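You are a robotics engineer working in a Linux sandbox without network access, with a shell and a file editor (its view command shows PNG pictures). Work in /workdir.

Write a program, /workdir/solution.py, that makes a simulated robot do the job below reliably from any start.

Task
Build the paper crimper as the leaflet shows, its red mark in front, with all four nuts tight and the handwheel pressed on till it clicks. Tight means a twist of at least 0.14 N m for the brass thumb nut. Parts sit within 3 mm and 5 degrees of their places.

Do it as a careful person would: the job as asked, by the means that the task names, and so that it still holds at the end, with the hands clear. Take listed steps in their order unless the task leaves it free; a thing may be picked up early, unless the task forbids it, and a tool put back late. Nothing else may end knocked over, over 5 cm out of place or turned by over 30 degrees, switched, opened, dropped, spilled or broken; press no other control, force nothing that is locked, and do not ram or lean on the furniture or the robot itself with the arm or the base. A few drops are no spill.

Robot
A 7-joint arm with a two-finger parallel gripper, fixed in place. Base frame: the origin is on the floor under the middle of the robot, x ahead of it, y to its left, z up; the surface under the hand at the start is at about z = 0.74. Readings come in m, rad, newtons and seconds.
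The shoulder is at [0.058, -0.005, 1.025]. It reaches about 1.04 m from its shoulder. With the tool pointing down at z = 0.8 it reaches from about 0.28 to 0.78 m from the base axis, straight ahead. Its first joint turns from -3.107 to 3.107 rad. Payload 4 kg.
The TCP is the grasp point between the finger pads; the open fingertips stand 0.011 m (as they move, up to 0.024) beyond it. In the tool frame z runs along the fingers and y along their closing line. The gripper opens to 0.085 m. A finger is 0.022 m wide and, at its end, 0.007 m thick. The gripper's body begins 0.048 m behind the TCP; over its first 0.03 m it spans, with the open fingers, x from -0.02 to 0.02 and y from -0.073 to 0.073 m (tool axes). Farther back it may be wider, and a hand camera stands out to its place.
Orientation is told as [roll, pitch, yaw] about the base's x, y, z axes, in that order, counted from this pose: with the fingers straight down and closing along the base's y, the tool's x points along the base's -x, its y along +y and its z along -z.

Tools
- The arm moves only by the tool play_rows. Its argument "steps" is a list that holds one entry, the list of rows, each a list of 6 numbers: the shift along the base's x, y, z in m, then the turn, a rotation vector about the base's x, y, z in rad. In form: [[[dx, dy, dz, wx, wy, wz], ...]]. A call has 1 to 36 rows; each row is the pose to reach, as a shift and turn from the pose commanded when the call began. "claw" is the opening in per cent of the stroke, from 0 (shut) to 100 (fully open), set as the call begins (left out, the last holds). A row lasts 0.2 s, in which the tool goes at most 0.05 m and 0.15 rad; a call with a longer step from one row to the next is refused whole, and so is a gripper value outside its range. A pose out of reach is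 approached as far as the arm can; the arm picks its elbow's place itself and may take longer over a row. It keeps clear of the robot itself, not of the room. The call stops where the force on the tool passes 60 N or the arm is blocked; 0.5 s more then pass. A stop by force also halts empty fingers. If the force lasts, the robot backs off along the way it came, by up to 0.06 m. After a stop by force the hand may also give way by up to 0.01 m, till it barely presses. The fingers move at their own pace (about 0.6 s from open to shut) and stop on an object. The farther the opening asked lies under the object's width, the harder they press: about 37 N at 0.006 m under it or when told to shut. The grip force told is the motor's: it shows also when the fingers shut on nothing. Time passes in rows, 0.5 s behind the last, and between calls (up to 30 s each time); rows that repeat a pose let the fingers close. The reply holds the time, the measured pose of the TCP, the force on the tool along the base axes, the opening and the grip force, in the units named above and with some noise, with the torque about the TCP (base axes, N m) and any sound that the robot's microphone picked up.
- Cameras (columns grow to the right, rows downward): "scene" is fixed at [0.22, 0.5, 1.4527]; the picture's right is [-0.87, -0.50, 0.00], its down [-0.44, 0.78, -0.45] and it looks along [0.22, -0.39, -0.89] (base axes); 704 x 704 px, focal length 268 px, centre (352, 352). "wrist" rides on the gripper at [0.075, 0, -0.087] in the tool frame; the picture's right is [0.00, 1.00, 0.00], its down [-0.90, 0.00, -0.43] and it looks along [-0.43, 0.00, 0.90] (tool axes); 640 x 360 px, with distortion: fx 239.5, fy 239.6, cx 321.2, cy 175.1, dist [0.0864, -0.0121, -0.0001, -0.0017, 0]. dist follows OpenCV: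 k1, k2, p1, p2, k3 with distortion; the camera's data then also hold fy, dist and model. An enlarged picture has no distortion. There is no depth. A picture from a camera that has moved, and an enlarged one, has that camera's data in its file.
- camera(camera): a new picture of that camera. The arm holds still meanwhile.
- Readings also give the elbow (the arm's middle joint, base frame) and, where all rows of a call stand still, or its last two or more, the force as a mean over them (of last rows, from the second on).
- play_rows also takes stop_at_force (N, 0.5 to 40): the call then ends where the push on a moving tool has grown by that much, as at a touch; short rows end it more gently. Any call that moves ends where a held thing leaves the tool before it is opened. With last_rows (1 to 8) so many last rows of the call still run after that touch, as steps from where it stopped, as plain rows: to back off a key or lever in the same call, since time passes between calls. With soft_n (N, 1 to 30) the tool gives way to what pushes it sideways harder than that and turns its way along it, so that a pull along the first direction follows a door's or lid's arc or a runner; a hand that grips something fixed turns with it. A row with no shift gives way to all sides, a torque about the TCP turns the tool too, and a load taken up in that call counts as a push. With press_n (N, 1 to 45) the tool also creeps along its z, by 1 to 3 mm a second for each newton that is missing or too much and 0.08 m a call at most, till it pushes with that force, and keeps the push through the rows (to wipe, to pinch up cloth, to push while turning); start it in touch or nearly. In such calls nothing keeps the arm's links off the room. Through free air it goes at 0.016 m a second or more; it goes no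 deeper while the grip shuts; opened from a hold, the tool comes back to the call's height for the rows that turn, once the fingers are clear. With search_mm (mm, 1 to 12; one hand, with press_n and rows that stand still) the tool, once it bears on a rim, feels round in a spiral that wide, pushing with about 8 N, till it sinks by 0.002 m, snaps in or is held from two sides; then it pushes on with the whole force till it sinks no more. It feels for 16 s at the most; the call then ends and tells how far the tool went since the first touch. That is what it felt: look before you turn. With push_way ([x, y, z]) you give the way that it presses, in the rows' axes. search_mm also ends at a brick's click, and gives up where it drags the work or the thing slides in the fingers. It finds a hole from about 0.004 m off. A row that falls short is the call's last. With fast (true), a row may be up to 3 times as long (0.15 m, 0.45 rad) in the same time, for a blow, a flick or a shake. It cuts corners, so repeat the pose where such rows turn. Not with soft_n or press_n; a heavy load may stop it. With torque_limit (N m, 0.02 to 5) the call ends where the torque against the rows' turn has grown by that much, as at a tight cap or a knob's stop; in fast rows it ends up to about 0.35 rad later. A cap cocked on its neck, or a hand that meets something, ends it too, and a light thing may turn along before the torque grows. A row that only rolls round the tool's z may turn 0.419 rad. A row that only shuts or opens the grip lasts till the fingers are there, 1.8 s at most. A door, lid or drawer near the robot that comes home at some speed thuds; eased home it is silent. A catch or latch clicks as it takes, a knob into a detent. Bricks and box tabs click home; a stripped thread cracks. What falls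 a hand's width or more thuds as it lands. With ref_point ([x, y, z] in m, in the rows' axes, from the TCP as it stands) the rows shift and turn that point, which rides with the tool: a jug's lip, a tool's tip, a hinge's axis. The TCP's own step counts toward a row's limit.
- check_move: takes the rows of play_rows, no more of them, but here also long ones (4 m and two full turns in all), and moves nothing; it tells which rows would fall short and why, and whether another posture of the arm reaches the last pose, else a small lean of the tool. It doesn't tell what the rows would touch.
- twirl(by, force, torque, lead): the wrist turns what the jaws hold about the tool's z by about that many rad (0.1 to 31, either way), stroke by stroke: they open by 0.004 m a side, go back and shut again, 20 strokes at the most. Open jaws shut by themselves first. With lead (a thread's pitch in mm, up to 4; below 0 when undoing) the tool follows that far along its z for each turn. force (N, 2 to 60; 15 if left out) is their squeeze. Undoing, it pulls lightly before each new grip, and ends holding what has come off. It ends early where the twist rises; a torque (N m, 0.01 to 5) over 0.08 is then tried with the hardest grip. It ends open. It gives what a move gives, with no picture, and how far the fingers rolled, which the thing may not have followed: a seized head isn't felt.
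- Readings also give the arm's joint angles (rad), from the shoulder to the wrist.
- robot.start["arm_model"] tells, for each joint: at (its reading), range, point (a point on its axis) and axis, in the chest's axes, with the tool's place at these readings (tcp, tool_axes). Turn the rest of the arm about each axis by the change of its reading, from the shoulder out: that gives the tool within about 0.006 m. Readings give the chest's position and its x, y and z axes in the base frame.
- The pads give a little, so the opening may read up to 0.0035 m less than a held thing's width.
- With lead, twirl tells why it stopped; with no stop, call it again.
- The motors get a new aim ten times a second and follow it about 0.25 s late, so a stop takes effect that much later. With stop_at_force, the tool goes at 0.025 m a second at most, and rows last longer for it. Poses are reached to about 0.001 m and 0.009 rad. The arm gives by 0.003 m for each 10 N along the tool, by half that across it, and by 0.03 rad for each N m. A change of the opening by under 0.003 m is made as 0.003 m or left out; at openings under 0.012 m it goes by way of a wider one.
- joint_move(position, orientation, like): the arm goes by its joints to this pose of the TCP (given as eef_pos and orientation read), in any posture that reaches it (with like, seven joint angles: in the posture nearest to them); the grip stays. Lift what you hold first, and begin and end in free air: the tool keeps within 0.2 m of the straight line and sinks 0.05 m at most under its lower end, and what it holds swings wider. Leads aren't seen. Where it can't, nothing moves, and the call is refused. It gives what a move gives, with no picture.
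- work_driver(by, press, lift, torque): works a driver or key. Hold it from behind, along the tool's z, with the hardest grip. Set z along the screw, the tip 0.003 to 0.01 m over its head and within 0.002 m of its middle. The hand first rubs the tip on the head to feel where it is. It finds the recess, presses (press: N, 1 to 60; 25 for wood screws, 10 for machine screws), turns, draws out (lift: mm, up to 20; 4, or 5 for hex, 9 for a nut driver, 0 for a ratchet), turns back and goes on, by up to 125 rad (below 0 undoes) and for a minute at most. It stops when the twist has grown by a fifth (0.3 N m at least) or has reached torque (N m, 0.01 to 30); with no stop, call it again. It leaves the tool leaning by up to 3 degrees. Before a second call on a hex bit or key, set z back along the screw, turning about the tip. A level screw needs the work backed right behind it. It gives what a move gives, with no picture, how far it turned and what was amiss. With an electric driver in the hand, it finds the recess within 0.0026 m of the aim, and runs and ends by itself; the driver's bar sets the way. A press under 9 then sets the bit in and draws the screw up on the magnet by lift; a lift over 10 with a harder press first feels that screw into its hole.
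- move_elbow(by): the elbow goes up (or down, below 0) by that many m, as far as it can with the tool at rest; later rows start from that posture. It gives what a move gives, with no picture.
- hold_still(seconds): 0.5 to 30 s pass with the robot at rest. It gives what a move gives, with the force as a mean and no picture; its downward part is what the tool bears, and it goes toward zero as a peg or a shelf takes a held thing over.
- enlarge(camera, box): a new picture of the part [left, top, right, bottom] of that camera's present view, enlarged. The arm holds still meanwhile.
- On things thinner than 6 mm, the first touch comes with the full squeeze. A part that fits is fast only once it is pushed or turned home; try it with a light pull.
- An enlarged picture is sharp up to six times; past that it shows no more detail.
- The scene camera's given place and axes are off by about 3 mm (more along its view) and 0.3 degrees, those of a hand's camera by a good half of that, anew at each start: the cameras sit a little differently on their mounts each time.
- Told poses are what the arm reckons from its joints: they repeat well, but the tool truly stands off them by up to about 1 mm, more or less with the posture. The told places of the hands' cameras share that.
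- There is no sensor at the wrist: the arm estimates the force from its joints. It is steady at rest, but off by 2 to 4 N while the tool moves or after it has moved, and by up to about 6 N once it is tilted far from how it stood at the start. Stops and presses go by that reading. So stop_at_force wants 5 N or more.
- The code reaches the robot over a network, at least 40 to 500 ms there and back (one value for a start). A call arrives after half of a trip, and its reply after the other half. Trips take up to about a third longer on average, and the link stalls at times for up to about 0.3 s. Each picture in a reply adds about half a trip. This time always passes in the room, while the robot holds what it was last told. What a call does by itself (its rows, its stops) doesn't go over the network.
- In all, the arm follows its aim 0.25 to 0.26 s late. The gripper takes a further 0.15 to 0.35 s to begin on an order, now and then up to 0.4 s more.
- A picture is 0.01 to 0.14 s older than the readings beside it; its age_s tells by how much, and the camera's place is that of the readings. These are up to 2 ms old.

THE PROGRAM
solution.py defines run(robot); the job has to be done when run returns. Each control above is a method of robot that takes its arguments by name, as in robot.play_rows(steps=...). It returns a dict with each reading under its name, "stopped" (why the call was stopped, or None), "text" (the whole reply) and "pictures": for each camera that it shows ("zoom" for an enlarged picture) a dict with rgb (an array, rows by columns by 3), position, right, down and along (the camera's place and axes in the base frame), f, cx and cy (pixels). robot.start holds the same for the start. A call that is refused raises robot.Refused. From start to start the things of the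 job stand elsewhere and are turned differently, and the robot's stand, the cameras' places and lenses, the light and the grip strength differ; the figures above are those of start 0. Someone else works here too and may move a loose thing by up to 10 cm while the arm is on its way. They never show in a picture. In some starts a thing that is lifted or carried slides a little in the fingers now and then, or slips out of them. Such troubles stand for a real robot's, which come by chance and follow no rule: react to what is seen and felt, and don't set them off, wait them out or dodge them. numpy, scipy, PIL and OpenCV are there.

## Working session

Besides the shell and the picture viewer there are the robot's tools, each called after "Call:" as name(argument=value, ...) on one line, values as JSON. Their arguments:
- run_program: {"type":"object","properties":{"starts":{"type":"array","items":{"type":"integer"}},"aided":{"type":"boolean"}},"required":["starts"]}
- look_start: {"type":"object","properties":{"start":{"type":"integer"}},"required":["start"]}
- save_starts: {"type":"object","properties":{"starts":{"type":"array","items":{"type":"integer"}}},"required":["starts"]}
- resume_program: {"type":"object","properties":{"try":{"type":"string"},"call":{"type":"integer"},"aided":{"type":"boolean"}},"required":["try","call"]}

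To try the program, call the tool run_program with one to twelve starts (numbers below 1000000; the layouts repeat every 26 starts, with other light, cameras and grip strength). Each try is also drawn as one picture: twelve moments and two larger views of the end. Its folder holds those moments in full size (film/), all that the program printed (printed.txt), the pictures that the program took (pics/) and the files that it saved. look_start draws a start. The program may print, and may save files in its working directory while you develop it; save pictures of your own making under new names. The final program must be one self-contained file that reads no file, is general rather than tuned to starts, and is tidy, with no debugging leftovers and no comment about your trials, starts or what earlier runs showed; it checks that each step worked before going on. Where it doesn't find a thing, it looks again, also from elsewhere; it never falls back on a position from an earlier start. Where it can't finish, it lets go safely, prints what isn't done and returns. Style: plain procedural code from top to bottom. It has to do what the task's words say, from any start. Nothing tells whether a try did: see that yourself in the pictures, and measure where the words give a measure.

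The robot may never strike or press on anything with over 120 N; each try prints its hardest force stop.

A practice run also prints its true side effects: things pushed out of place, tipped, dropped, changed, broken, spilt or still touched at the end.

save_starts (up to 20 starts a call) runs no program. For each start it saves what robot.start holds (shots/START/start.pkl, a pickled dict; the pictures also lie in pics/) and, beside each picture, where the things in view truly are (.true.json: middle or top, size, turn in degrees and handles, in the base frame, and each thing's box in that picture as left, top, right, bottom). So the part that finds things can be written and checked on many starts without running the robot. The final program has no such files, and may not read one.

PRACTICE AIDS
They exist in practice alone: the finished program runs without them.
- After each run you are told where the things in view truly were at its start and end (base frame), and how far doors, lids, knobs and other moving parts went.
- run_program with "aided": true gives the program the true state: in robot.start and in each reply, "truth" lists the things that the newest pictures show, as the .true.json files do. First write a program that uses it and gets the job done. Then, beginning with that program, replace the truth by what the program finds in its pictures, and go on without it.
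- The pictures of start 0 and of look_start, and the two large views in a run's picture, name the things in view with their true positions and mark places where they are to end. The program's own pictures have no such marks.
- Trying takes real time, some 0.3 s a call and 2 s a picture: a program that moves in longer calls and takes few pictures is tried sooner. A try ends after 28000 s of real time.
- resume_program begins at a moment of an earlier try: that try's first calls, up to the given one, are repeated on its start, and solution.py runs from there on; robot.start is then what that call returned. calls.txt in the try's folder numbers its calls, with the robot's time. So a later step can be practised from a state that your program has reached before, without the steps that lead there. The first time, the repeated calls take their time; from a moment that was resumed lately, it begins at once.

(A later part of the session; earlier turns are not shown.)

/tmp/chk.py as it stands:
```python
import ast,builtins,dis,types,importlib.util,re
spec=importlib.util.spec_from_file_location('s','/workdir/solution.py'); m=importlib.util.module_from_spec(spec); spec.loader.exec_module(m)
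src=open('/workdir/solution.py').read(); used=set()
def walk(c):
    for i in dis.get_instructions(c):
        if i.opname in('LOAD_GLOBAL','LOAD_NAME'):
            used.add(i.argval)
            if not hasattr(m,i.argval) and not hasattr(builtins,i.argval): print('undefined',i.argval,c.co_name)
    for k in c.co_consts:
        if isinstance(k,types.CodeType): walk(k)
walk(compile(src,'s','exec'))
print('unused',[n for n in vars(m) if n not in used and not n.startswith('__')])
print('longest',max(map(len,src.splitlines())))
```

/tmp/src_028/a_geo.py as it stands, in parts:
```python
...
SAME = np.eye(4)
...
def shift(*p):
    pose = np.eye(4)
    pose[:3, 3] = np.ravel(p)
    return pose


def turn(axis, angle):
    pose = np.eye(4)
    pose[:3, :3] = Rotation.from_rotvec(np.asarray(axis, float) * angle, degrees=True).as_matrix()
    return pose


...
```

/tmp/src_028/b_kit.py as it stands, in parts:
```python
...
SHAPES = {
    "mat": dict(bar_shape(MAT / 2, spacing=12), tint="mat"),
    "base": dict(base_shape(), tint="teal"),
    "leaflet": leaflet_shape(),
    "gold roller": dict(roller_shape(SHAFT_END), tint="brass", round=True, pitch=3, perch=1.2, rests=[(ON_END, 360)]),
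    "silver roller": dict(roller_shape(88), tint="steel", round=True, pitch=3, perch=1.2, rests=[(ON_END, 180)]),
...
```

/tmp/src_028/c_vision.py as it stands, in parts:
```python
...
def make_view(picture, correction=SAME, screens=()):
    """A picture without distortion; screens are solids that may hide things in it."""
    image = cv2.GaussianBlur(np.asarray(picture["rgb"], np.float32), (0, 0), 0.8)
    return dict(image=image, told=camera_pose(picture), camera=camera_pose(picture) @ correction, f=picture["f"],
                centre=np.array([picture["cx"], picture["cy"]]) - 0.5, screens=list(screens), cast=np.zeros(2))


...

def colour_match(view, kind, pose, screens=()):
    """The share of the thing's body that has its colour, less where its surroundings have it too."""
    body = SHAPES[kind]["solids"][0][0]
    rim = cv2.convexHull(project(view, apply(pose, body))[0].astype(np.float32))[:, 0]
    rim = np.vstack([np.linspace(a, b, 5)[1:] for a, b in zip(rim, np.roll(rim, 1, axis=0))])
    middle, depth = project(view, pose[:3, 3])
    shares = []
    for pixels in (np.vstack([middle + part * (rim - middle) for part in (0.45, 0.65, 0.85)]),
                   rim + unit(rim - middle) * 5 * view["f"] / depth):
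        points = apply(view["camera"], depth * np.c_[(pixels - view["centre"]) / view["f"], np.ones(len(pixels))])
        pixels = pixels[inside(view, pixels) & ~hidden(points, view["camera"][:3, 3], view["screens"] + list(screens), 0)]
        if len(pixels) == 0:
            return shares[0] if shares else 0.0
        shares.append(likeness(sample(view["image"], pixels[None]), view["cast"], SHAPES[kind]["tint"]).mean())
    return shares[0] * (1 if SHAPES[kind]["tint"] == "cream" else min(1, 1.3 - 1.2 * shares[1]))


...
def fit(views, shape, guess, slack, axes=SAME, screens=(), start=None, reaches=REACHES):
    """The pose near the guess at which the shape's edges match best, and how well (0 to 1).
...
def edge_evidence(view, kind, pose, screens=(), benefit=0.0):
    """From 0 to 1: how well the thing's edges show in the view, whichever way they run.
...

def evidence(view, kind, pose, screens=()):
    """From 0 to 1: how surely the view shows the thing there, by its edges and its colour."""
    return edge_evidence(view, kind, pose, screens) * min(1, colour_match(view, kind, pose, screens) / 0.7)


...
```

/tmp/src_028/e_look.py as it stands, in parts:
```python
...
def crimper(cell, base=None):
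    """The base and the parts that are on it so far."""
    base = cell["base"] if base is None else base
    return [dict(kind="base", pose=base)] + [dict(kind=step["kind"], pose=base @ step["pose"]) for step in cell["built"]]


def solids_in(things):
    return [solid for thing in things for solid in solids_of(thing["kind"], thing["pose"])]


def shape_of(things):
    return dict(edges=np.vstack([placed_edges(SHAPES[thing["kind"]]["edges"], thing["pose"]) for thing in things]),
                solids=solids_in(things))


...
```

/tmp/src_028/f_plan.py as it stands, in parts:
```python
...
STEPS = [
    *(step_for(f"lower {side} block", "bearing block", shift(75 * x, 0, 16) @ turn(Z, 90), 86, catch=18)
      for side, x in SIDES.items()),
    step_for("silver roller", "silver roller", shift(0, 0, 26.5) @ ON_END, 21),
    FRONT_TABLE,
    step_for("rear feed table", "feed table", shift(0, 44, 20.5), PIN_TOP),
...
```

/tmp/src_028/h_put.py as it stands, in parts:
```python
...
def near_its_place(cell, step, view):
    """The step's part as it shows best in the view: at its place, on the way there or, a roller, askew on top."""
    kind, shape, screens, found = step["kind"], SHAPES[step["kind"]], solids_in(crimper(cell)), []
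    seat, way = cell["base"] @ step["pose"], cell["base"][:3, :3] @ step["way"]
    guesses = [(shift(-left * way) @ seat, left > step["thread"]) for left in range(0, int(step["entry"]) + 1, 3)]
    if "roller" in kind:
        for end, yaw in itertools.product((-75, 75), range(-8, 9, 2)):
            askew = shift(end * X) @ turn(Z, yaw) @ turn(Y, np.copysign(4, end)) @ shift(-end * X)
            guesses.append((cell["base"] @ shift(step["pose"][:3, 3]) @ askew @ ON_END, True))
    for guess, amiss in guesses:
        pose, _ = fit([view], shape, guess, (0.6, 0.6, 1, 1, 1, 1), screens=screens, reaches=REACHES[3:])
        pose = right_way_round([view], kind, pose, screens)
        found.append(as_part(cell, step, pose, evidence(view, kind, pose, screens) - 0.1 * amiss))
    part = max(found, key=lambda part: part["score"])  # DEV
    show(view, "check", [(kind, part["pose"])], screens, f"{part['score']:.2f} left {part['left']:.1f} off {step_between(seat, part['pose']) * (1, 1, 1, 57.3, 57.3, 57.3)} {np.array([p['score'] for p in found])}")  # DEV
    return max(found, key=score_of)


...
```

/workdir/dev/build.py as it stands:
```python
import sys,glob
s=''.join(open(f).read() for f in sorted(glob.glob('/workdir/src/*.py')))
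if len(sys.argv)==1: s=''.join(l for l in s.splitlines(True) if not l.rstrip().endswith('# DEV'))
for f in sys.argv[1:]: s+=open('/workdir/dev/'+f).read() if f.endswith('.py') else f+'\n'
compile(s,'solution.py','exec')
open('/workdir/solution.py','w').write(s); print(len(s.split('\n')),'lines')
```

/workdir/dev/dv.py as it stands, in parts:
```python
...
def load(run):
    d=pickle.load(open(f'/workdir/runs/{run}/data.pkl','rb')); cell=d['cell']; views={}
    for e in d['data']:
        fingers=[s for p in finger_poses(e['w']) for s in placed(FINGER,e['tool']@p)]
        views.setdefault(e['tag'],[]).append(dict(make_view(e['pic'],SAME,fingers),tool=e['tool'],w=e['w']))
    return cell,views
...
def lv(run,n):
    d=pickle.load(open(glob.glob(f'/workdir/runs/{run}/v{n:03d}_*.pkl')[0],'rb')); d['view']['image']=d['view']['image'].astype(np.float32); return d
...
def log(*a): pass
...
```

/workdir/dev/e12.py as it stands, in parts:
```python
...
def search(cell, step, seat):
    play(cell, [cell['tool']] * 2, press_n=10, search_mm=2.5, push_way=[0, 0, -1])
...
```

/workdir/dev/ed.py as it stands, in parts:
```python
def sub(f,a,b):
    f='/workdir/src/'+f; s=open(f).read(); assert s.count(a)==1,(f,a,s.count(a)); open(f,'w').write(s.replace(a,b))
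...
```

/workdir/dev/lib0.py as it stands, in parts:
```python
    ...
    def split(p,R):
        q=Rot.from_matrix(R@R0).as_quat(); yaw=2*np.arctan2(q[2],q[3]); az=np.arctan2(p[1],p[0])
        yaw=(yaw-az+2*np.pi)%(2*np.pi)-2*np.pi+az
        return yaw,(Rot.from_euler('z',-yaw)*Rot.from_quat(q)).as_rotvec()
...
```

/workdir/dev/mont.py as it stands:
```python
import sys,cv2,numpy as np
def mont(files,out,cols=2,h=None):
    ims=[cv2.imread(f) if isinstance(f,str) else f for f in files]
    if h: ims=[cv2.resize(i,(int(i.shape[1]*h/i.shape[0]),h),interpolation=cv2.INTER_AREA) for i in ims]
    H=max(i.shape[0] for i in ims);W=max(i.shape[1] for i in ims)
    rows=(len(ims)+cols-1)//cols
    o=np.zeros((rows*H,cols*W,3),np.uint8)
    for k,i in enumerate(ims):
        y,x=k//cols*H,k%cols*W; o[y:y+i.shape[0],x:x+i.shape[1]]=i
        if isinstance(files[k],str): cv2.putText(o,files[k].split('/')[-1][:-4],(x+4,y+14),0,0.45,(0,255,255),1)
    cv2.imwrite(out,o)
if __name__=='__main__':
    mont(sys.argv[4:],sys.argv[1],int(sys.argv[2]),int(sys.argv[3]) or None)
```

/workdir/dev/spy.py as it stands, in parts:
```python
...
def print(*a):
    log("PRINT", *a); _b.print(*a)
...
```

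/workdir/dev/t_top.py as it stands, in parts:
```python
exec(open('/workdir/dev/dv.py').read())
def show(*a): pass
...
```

View /tmp/a.png

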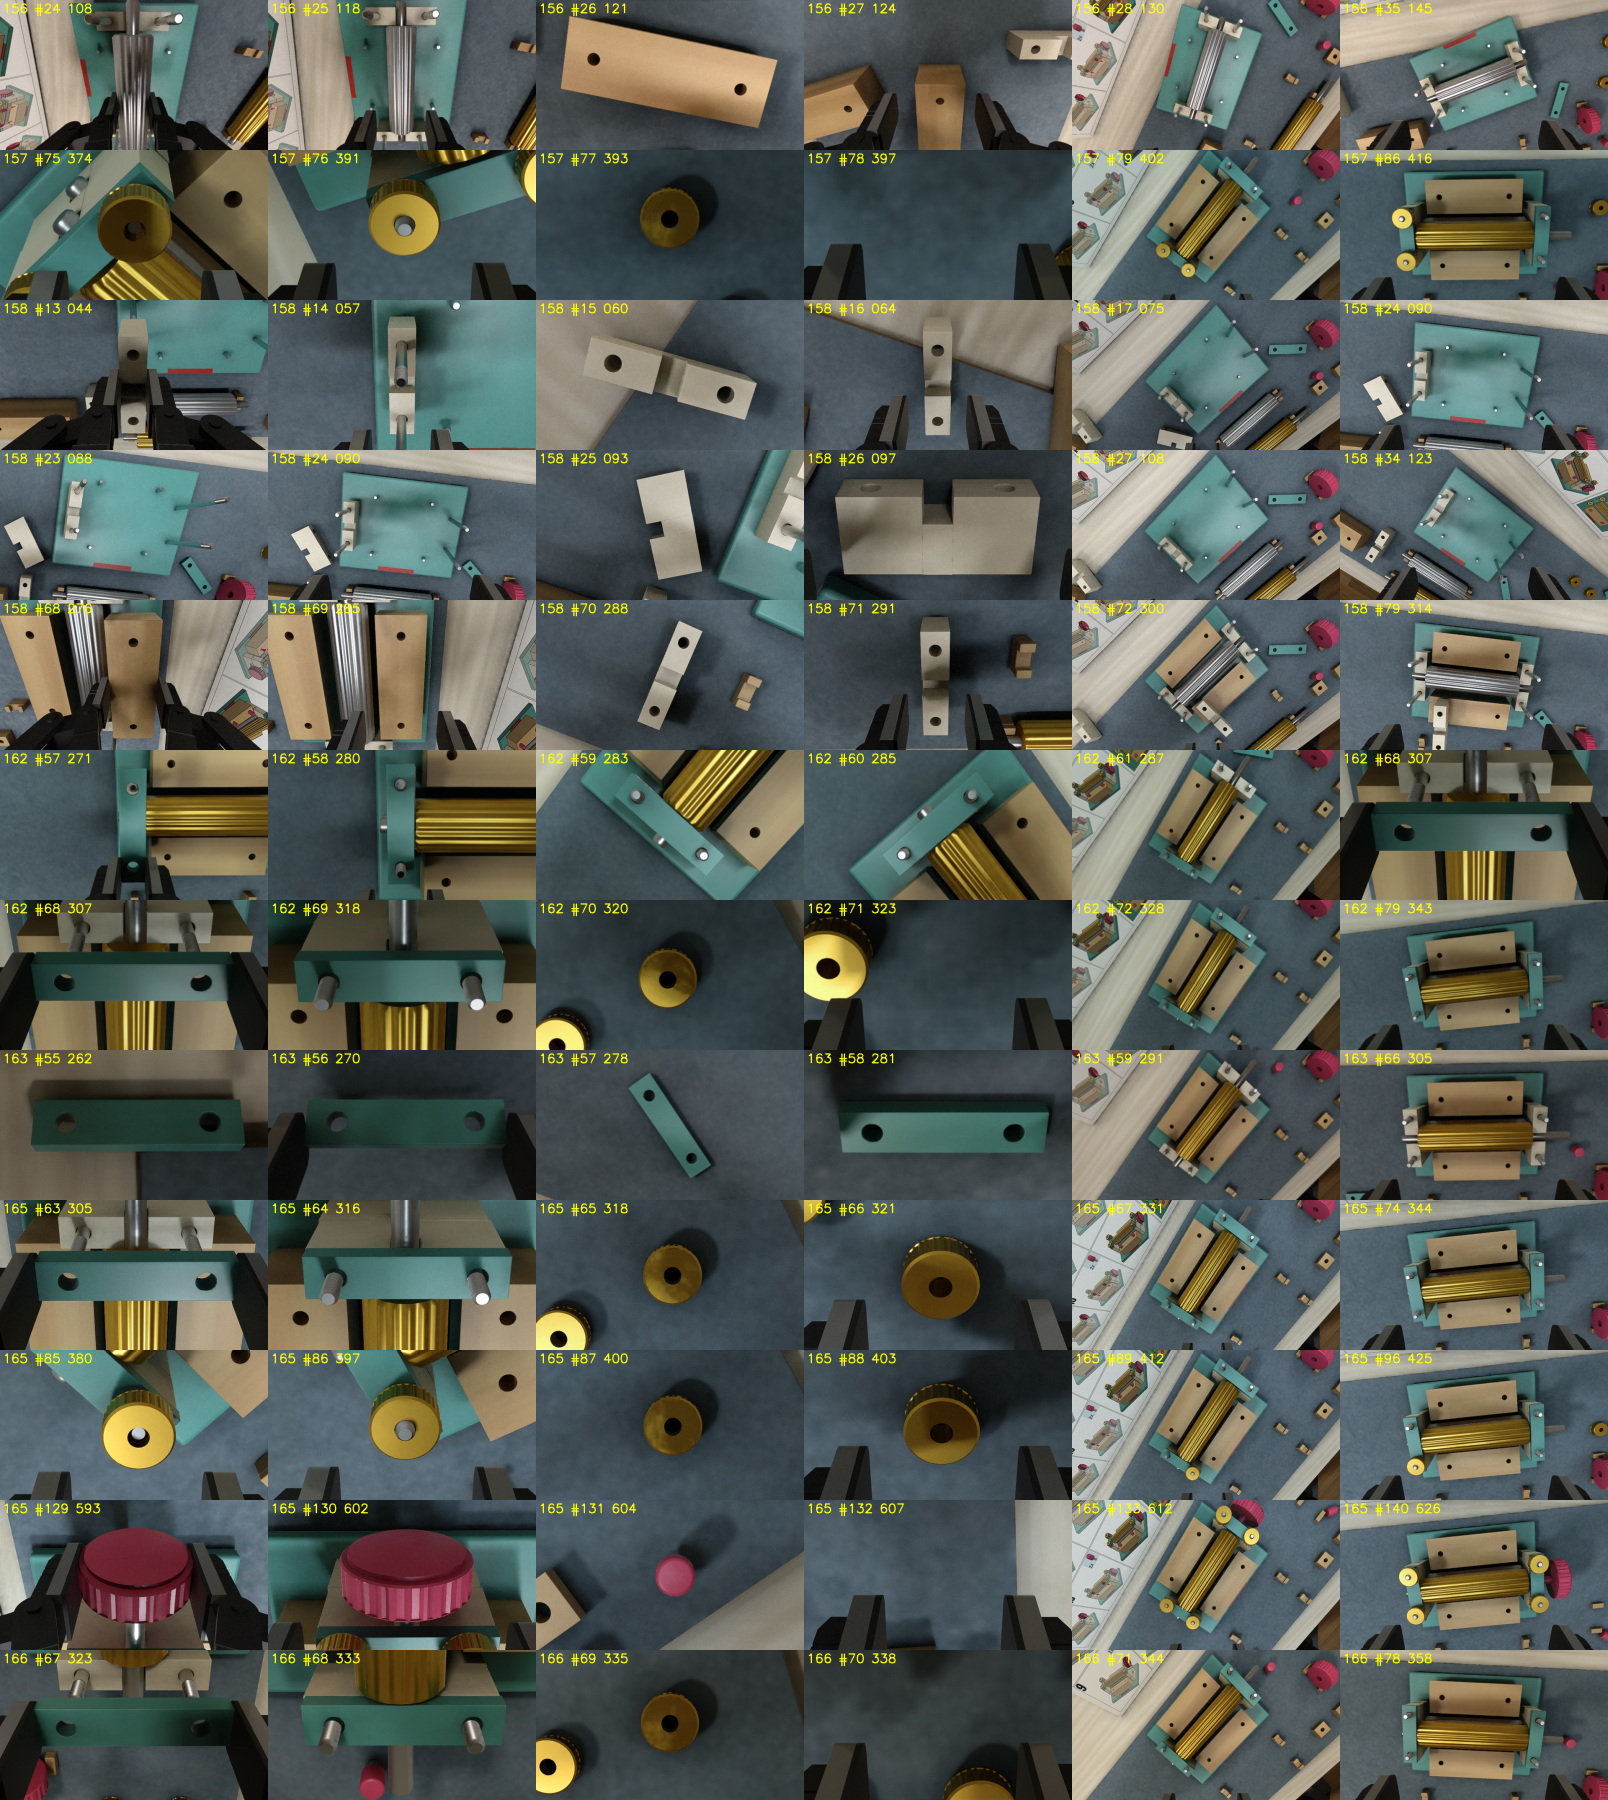

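```bash
cd /workdir; for k in "bearing cap" "bearing block" "thumb nut" "silver roller" "gold roller" "feed table" "handwheel" "guide peg"; do echo "== $k"; cat runs/02[345]_start*/log.txt | grep " check \[('$k" | python3 -c "
import sys,re
v=sorted(float(re.search(r'\)\] (-?[\d.]+) left',l)[1]) for l in sys.stdin); print(len(v), v[:40], v[len(v)//2])"; done
cat > /tmp/t3.py <<'E'
exec(open('/workdir/dev/dv.py').read())
from PIL import Image
def pic(d,n):
    c=json.load(open(f'/workdir/runs/{d}/pics/{n:03d}_zoom.json')); c['rgb']=np.array(Image.open(f'/workdir/runs/{d}/pics/{n:03d}_zoom.png').convert('RGB')); return make_view(c)
d='028_start162'; ns=sorted(int(f[-12:-9]) for f in glob.glob(f'/workdir/runs/{d}/pics/*_zoom.png'))
cell=dict(built=STEPS[:8],base=shift(452,359.5,762)@turn(Z,-45)); step=STEPS[8]
for i in (58,59,60,63):
    v=pic(d,ns[i]); c=dict(cell); whole=shape_of(crimper(dict(cell,built=STEPS[:9]),SAME))
    c['base'],m=fit([v],whole,cell['base'],(3,3,1,.1,.1,1))
    p=near_its_place(c,step,v); sc=solids_in(crimper(c))
    print(i,ns[i],round(m,2),round(p['score'],2),p['left'],edge_evidence(v,step['kind'],p['pose'],sc),colour_match(v,step['kind'],p['pose'],sc))
E
python3 /tmp/t3.py
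```

```text
== bearing cap
79 [0.0, 0.0, 0.0, 0.0, 0.0, 0.0, 0.0, 0.0, 0.0, 0.0, 0.0, 0.0, 0.1, 0.27, 0.27, 0.27, 0.3, 0.3, 0.3, 0.33, 0.33, 0.33, 0.34, 0.34, 0.34, 0.35, 0.35, 0.36, 0.36, 0.36, 0.37, 0.37, 0.37, 0.4, 0.4, 0.4, 0.47, 0.47, 0.49, 0.55] 0.55
== bearing block
104 [0.0, 0.0, 0.0, 0.01, 0.1, 0.12, 0.12, 0.26, 0.26, 0.4, 0.58, 0.63, 0.67, 0.67, 0.68, 0.68, 0.69, 0.7, 0.71, 0.72, 0.73, 0.73, 0.73, 0.73, 0.74, 0.74, 0.75, 0.75, 0.75, 0.76, 0.76, 0.77, 0.77, 0.77, 0.77, 0.77, 0.78, 0.78, 0.78, 0.78] 0.8
== thumb nut
188 [0.0, 0.0, 0.0, 0.0, 0.0, 0.0, 0.0, 0.0, 0.0, 0.0, 0.0, 0.0, 0.53, 0.54, 0.56, 0.58, 0.6, 0.63, 0.63, 0.64, 0.66, 0.67, 0.67, 0.67, 0.67, 0.67, 0.69, 0.69, 0.71, 0.71, 0.71, 0.71, 0.72, 0.72, 0.72, 0.72, 0.73, 0.73, 0.73, 0.73] 0.79
== silver roller
27 [0.33, 0.33, 0.36, 0.46, 0.48, 0.48, 0.49, 0.49, 0.53, 0.53, 0.55, 0.56, 0.57, 0.58, 0.63, 0.64, 0.66, 0.67, 0.69, 0.7, 0.71, 0.72, 0.73, 0.73, 0.74, 0.74, 0.75] 0.58
== gold roller
28 [0.36, 0.37, 0.4, 0.4, 0.45, 0.51, 0.63, 0.63, 0.63, 0.64, 0.65, 0.67, 0.68, 0.69, 0.69, 0.7, 0.7, 0.72, 0.73, 0.74, 0.75, 0.76, 0.77, 0.78, 0.78, 0.78, 0.8, 0.81] 0.69
== feed table
83 [0.0, 0.0, 0.0, 0.0, 0.0, 0.0, 0.0, 0.0, 0.0, 0.0, 0.0, 0.0, 0.0, 0.0, 0.0, 0.0, 0.0, 0.0, 0.0, 0.0, 0.0, 0.0, 0.0, 0.0, 0.0, 0.0, 0.0, 0.0, 0.0, 0.0, 0.0, 0.0, 0.01, 0.01, 0.01, 0.01, 0.76, 0.78, 0.81, 0.82] 0.83
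== handwheel
37 [0.29, 0.32, 0.32, 0.32, 0.34, 0.37, 0.37, 0.38, 0.39, 0.4, 0.4, 0.43, 0.43, 0.44, 0.44, 0.44, 0.45, 0.46, 0.47, 0.47, 0.48, 0.48, 0.48, 0.48, 0.48, 0.49, 0.51, 0.53, 0.56, 0.58, 0.62, 0.63, 0.63, 0.64, 0.65, 0.67, 0.7] 0.47
== guide peg
49 [0.28, 0.28, 0.35, 0.42, 0.42, 0.62, 0.67, 0.67, 0.68, 0.68, 0.7, 0.7, 0.71, 0.72, 0.73, 0.73, 0.73, 0.73, 0.73, 0.74, 0.75, 0.75, 0.75, 0.76, 0.76, 0.76, 0.76, 0.77, 0.77, 0.77, 0.78, 0.78, 0.78, 0.78, 0.79, 0.79, 0.8, 0.8, 0.8, 0.8] 0.76
58 280 0.38 0.09 -0.4569554903820957 0.6761761298803699 0.09655172413793113
59 283 0.45 0.09 -1.0833344742450197 0.700357534235578 0.09393939393939403
60 285 0.44 0.13 -1.09182781999053 0.6429892317176467 0.14337991673134182
63 290 0.44 0.54 -1.1412104826133909 0.8052967358958175 0.4698425517381441
```

```bash
cd /workdir; cat > /tmp/e.py <<'E'
import sys; sys.path.insert(0,'/workdir/dev')
from ed import *
sub('c_vision.py','''def colour_match(view, kind, pose, screens=()):
    """The share of the thing's body that has its colour, less where its surroundings have it too."""
''','''def colour_match(view, kind, pose, screens=(), may_blend=False):
    """The share of the thing's body that has its colour; less where its surroundings have it too, unless it may blend in."""
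''')
sub('c_vision.py','''(1 if SHAPES[kind]["tint"] == "cream" else min''','''(1 if may_blend or SHAPES[kind]["tint"] == "cream" else min''')
sub('c_vision.py','''def evidence(view, kind, pose, screens=()):''','''def evidence(view, kind, pose, screens=(), may_blend=False):''')
sub('c_vision.py','''colour_match(view, kind, pose, screens) / 0.7)''','''colour_match(view, kind, pose, screens, may_blend) / 0.7)''')
sub('h_put.py','''evidence(view, kind, pose, screens) - 0.1 * amiss))''','''evidence(view, kind, pose, screens, may_blend=True) - 0.1 * amiss))''')
E
python3 /tmp/e.py; python3 /tmp/t3.py; cat > /tmp/t4.py <<'E'
exec(open('/workdir/dev/dv.py').read())
import re
items=[]
for f in sorted(glob.glob('/workdir/runs/02[457]_start*/log.txt')):
    run=f.split('/')[-2]
    for l in open(f):
        m=re.search(r"v(\d+) check \[\('([a-z ]+)', '(.*?)'\)\] (-?[\d.]+) left (\S+)",l)
        if m and float(m[4])<0.5: items.append((run,int(m[1]),m[2],float(m[4]),m[5]))
for run,n,kind,sc,left in items[int(sys.argv[1])::2]:
    try: d=lv(run,n)
    except Exception: continue
    cell=d['cell']; cell['built']=STEPS[:len(cell['built'])]
    p=near_its_place(cell,STEPS[len(cell['built'])],d['view'])
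    print(kind.replace(' ','_'),sc,round(float(p['score']),2),left,round(float(p['left']),1),run,n,flush=True)
E
(OMP_NUM_THREADS=1 timeout 560 python3 /tmp/t4.py 0 > /tmp/o0.txt & OMP_NUM_THREADS=1 timeout 560 python3 /tmp/t4.py 1 > /tmp/o1.txt; wait); cat /tmp/o0.txt /tmp/o1.txt | wc -l;  sort -k1,1 -k2,2n /tmp/o0.txt /tmp/o1.txt | awk '($3-$2>0.02 || $2-$3>0.02)' | head -150
```

```text
58 280 0.38 0.68 -0.4569554903820957 0.6761761298803699 0.09655172413793113
59 283 0.45 0.7 -1.0833344742450197 0.700357534235578 0.09393939393939403
60 285 0.44 0.64 -1.09182781999053 0.6429892317176467 0.14337991673134182
63 290 0.44 0.81 -1.1412104826133909 0.8052967358958175 0.4698425517381441
318
bearing_block 0.03 0.06 -0.1 -0.0 027_start11 46
bearing_block 0.07 0.03 2.7 -0.0 027_start3 45
bearing_block 0.1 0.07 0.0 0.0 024_start107 38
bearing_block 0.12 0.05 0.0 0.0 024_start122 49
bearing_block 0.12 0.06 -0.1 27.3 024_start122 48
bearing_block 0.26 0.19 -0.0 -0.0 024_start107 40
bearing_block 0.4 0.57 -0.1 -0.1 024_start122 65
bearing_cap 0.1 0.46 1.8 1.8 024_start104 49
bearing_cap 0.27 0.36 9.3 9.3 024_start122 170
bearing_cap 0.27 0.51 9.3 6.7 024_start122 171
bearing_cap 0.27 0.59 9.3 6.9 024_start122 172
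bearing_cap 0.3 0.45 15.0 6.2 024_start122 120
bearing_cap 0.3 0.52 15.0 6.1 024_start122 121
bearing_cap 0.33 0.41 11.3 9.2 024_start122 132
bearing_cap 0.33 0.42 11.3 11.3 024_start122 130
bearing_cap 0.33 0.43 11.3 6.5 024_start122 131
bearing_cap 0.34 0.71 -0.4 -0.4 024_start110 62
bearing_cap 0.34 0.73 -0.8 -0.6 024_start110 64
bearing_cap 0.34 0.76 -0.8 -0.8 024_start110 63
bearing_cap 0.35 0.8 -1.0 -1.0 024_start104 50
bearing_cap 0.35 0.83 -1.0 -0.9 024_start104 51
bearing_cap 0.36 0.4 9.0 0.4 024_start122 126
bearing_cap 0.36 0.46 9.0 9.0 024_start122 124
bearing_cap 0.36 0.47 9.0 6.6 024_start122 125
bearing_cap 0.37 0.33 8.3 5.8 024_start122 148
bearing_cap 0.37 0.51 8.3 8.3 024_start122 147
bearing_cap 0.4 0.38 8.2 8.7 024_start122 154
bearing_cap 0.4 0.54 8.2 8.2 024_start122 153
bearing_cap 0.46 0.49 -0.2 -0.2 027_start2 81
bearing_cap 0.47 0.71 -1.2 -1.2 024_start107 57
bearing_cap 0.49 0.69 -0.6 -0.6 025_start141 49
bearing_cap 0.49 0.71 -0.8 -0.8 027_start3 87
gold_roller 0.4 0.51 1.4 4.9 024_start122 99
guide_peg 0.28 0.22 -0.1 -0.1 024_start107 117
guide_peg 0.42 0.38 0.1 -0.2 024_start129 114
handwheel 0.32 0.3 -0.3 -0.1 024_start110 103
silver_roller 0.33 0.53 -0.3 -0.3 025_start151 16
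silver_roller 0.46 0.64 -0.3 -0.3 024_start104 16
silver_roller 0.48 0.57 -0.3 -0.3 025_start147 16
```

```bash
cd /workdir; python3 dev/build.py; python3 /tmp/chk.py; rm -rf __pycache__; mkdir -p /tmp/src_029 && cp src/* /tmp/src_029/; cp solution.py /tmp/solution_029.py; diff /tmp/solution_028.py solution.py; ls runs | sed 's/.*start//' | sort -n | uniq | tr '\n' ' '
```

```text
1821 lines
unused ['run']
longest 141
374,375c374,375
< def colour_match(view, kind, pose, screens=()):
<     """The share of the thing's body that has its colour, less where its surroundings have it too."""
---
> def colour_match(view, kind, pose, screens=(), may_blend=False):
>     """The share of the thing's body that has its colour; less where its surroundings have it too, unless it may blend in."""
388c388
<     return shares[0] * (1 if SHAPES[kind]["tint"] == "cream" else min(1, 1.3 - 1.2 * shares[1]))
---
>     return shares[0] * (1 if may_blend or SHAPES[kind]["tint"] == "cream" else min(1, 1.3 - 1.2 * shares[1]))
470c470
< def evidence(view, kind, pose, screens=()):
---
> def evidence(view, kind, pose, screens=(), may_blend=False):
472c472
<     return edge_evidence(view, kind, pose, screens) * min(1, colour_match(view, kind, pose, screens) / 0.7)
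---
>     return edge_evidence(view, kind, pose, screens) * min(1, colour_match(view, kind, pose, screens, may_blend) / 0.7)
1668c1668
<         found.append(as_part(cell, step, pose, evidence(view, kind, pose, screens) - 0.1 * amiss))
---
>         found.append(as_part(cell, step, pose, evidence(view, kind, pose, screens, may_blend=True) - 0.1 * amiss))
0 1 2 3 4 5 6 7 8 9 10 11 12 13 14 15 16 17 18 19 20 21 22 23 24 25 104 105 106 107 110 112 113 114 116 118 122 129 135 137 141 143 145 146 147 148 149 150 151 154 156 157 158 159 160 161 162 163 164 165 166 167 
```

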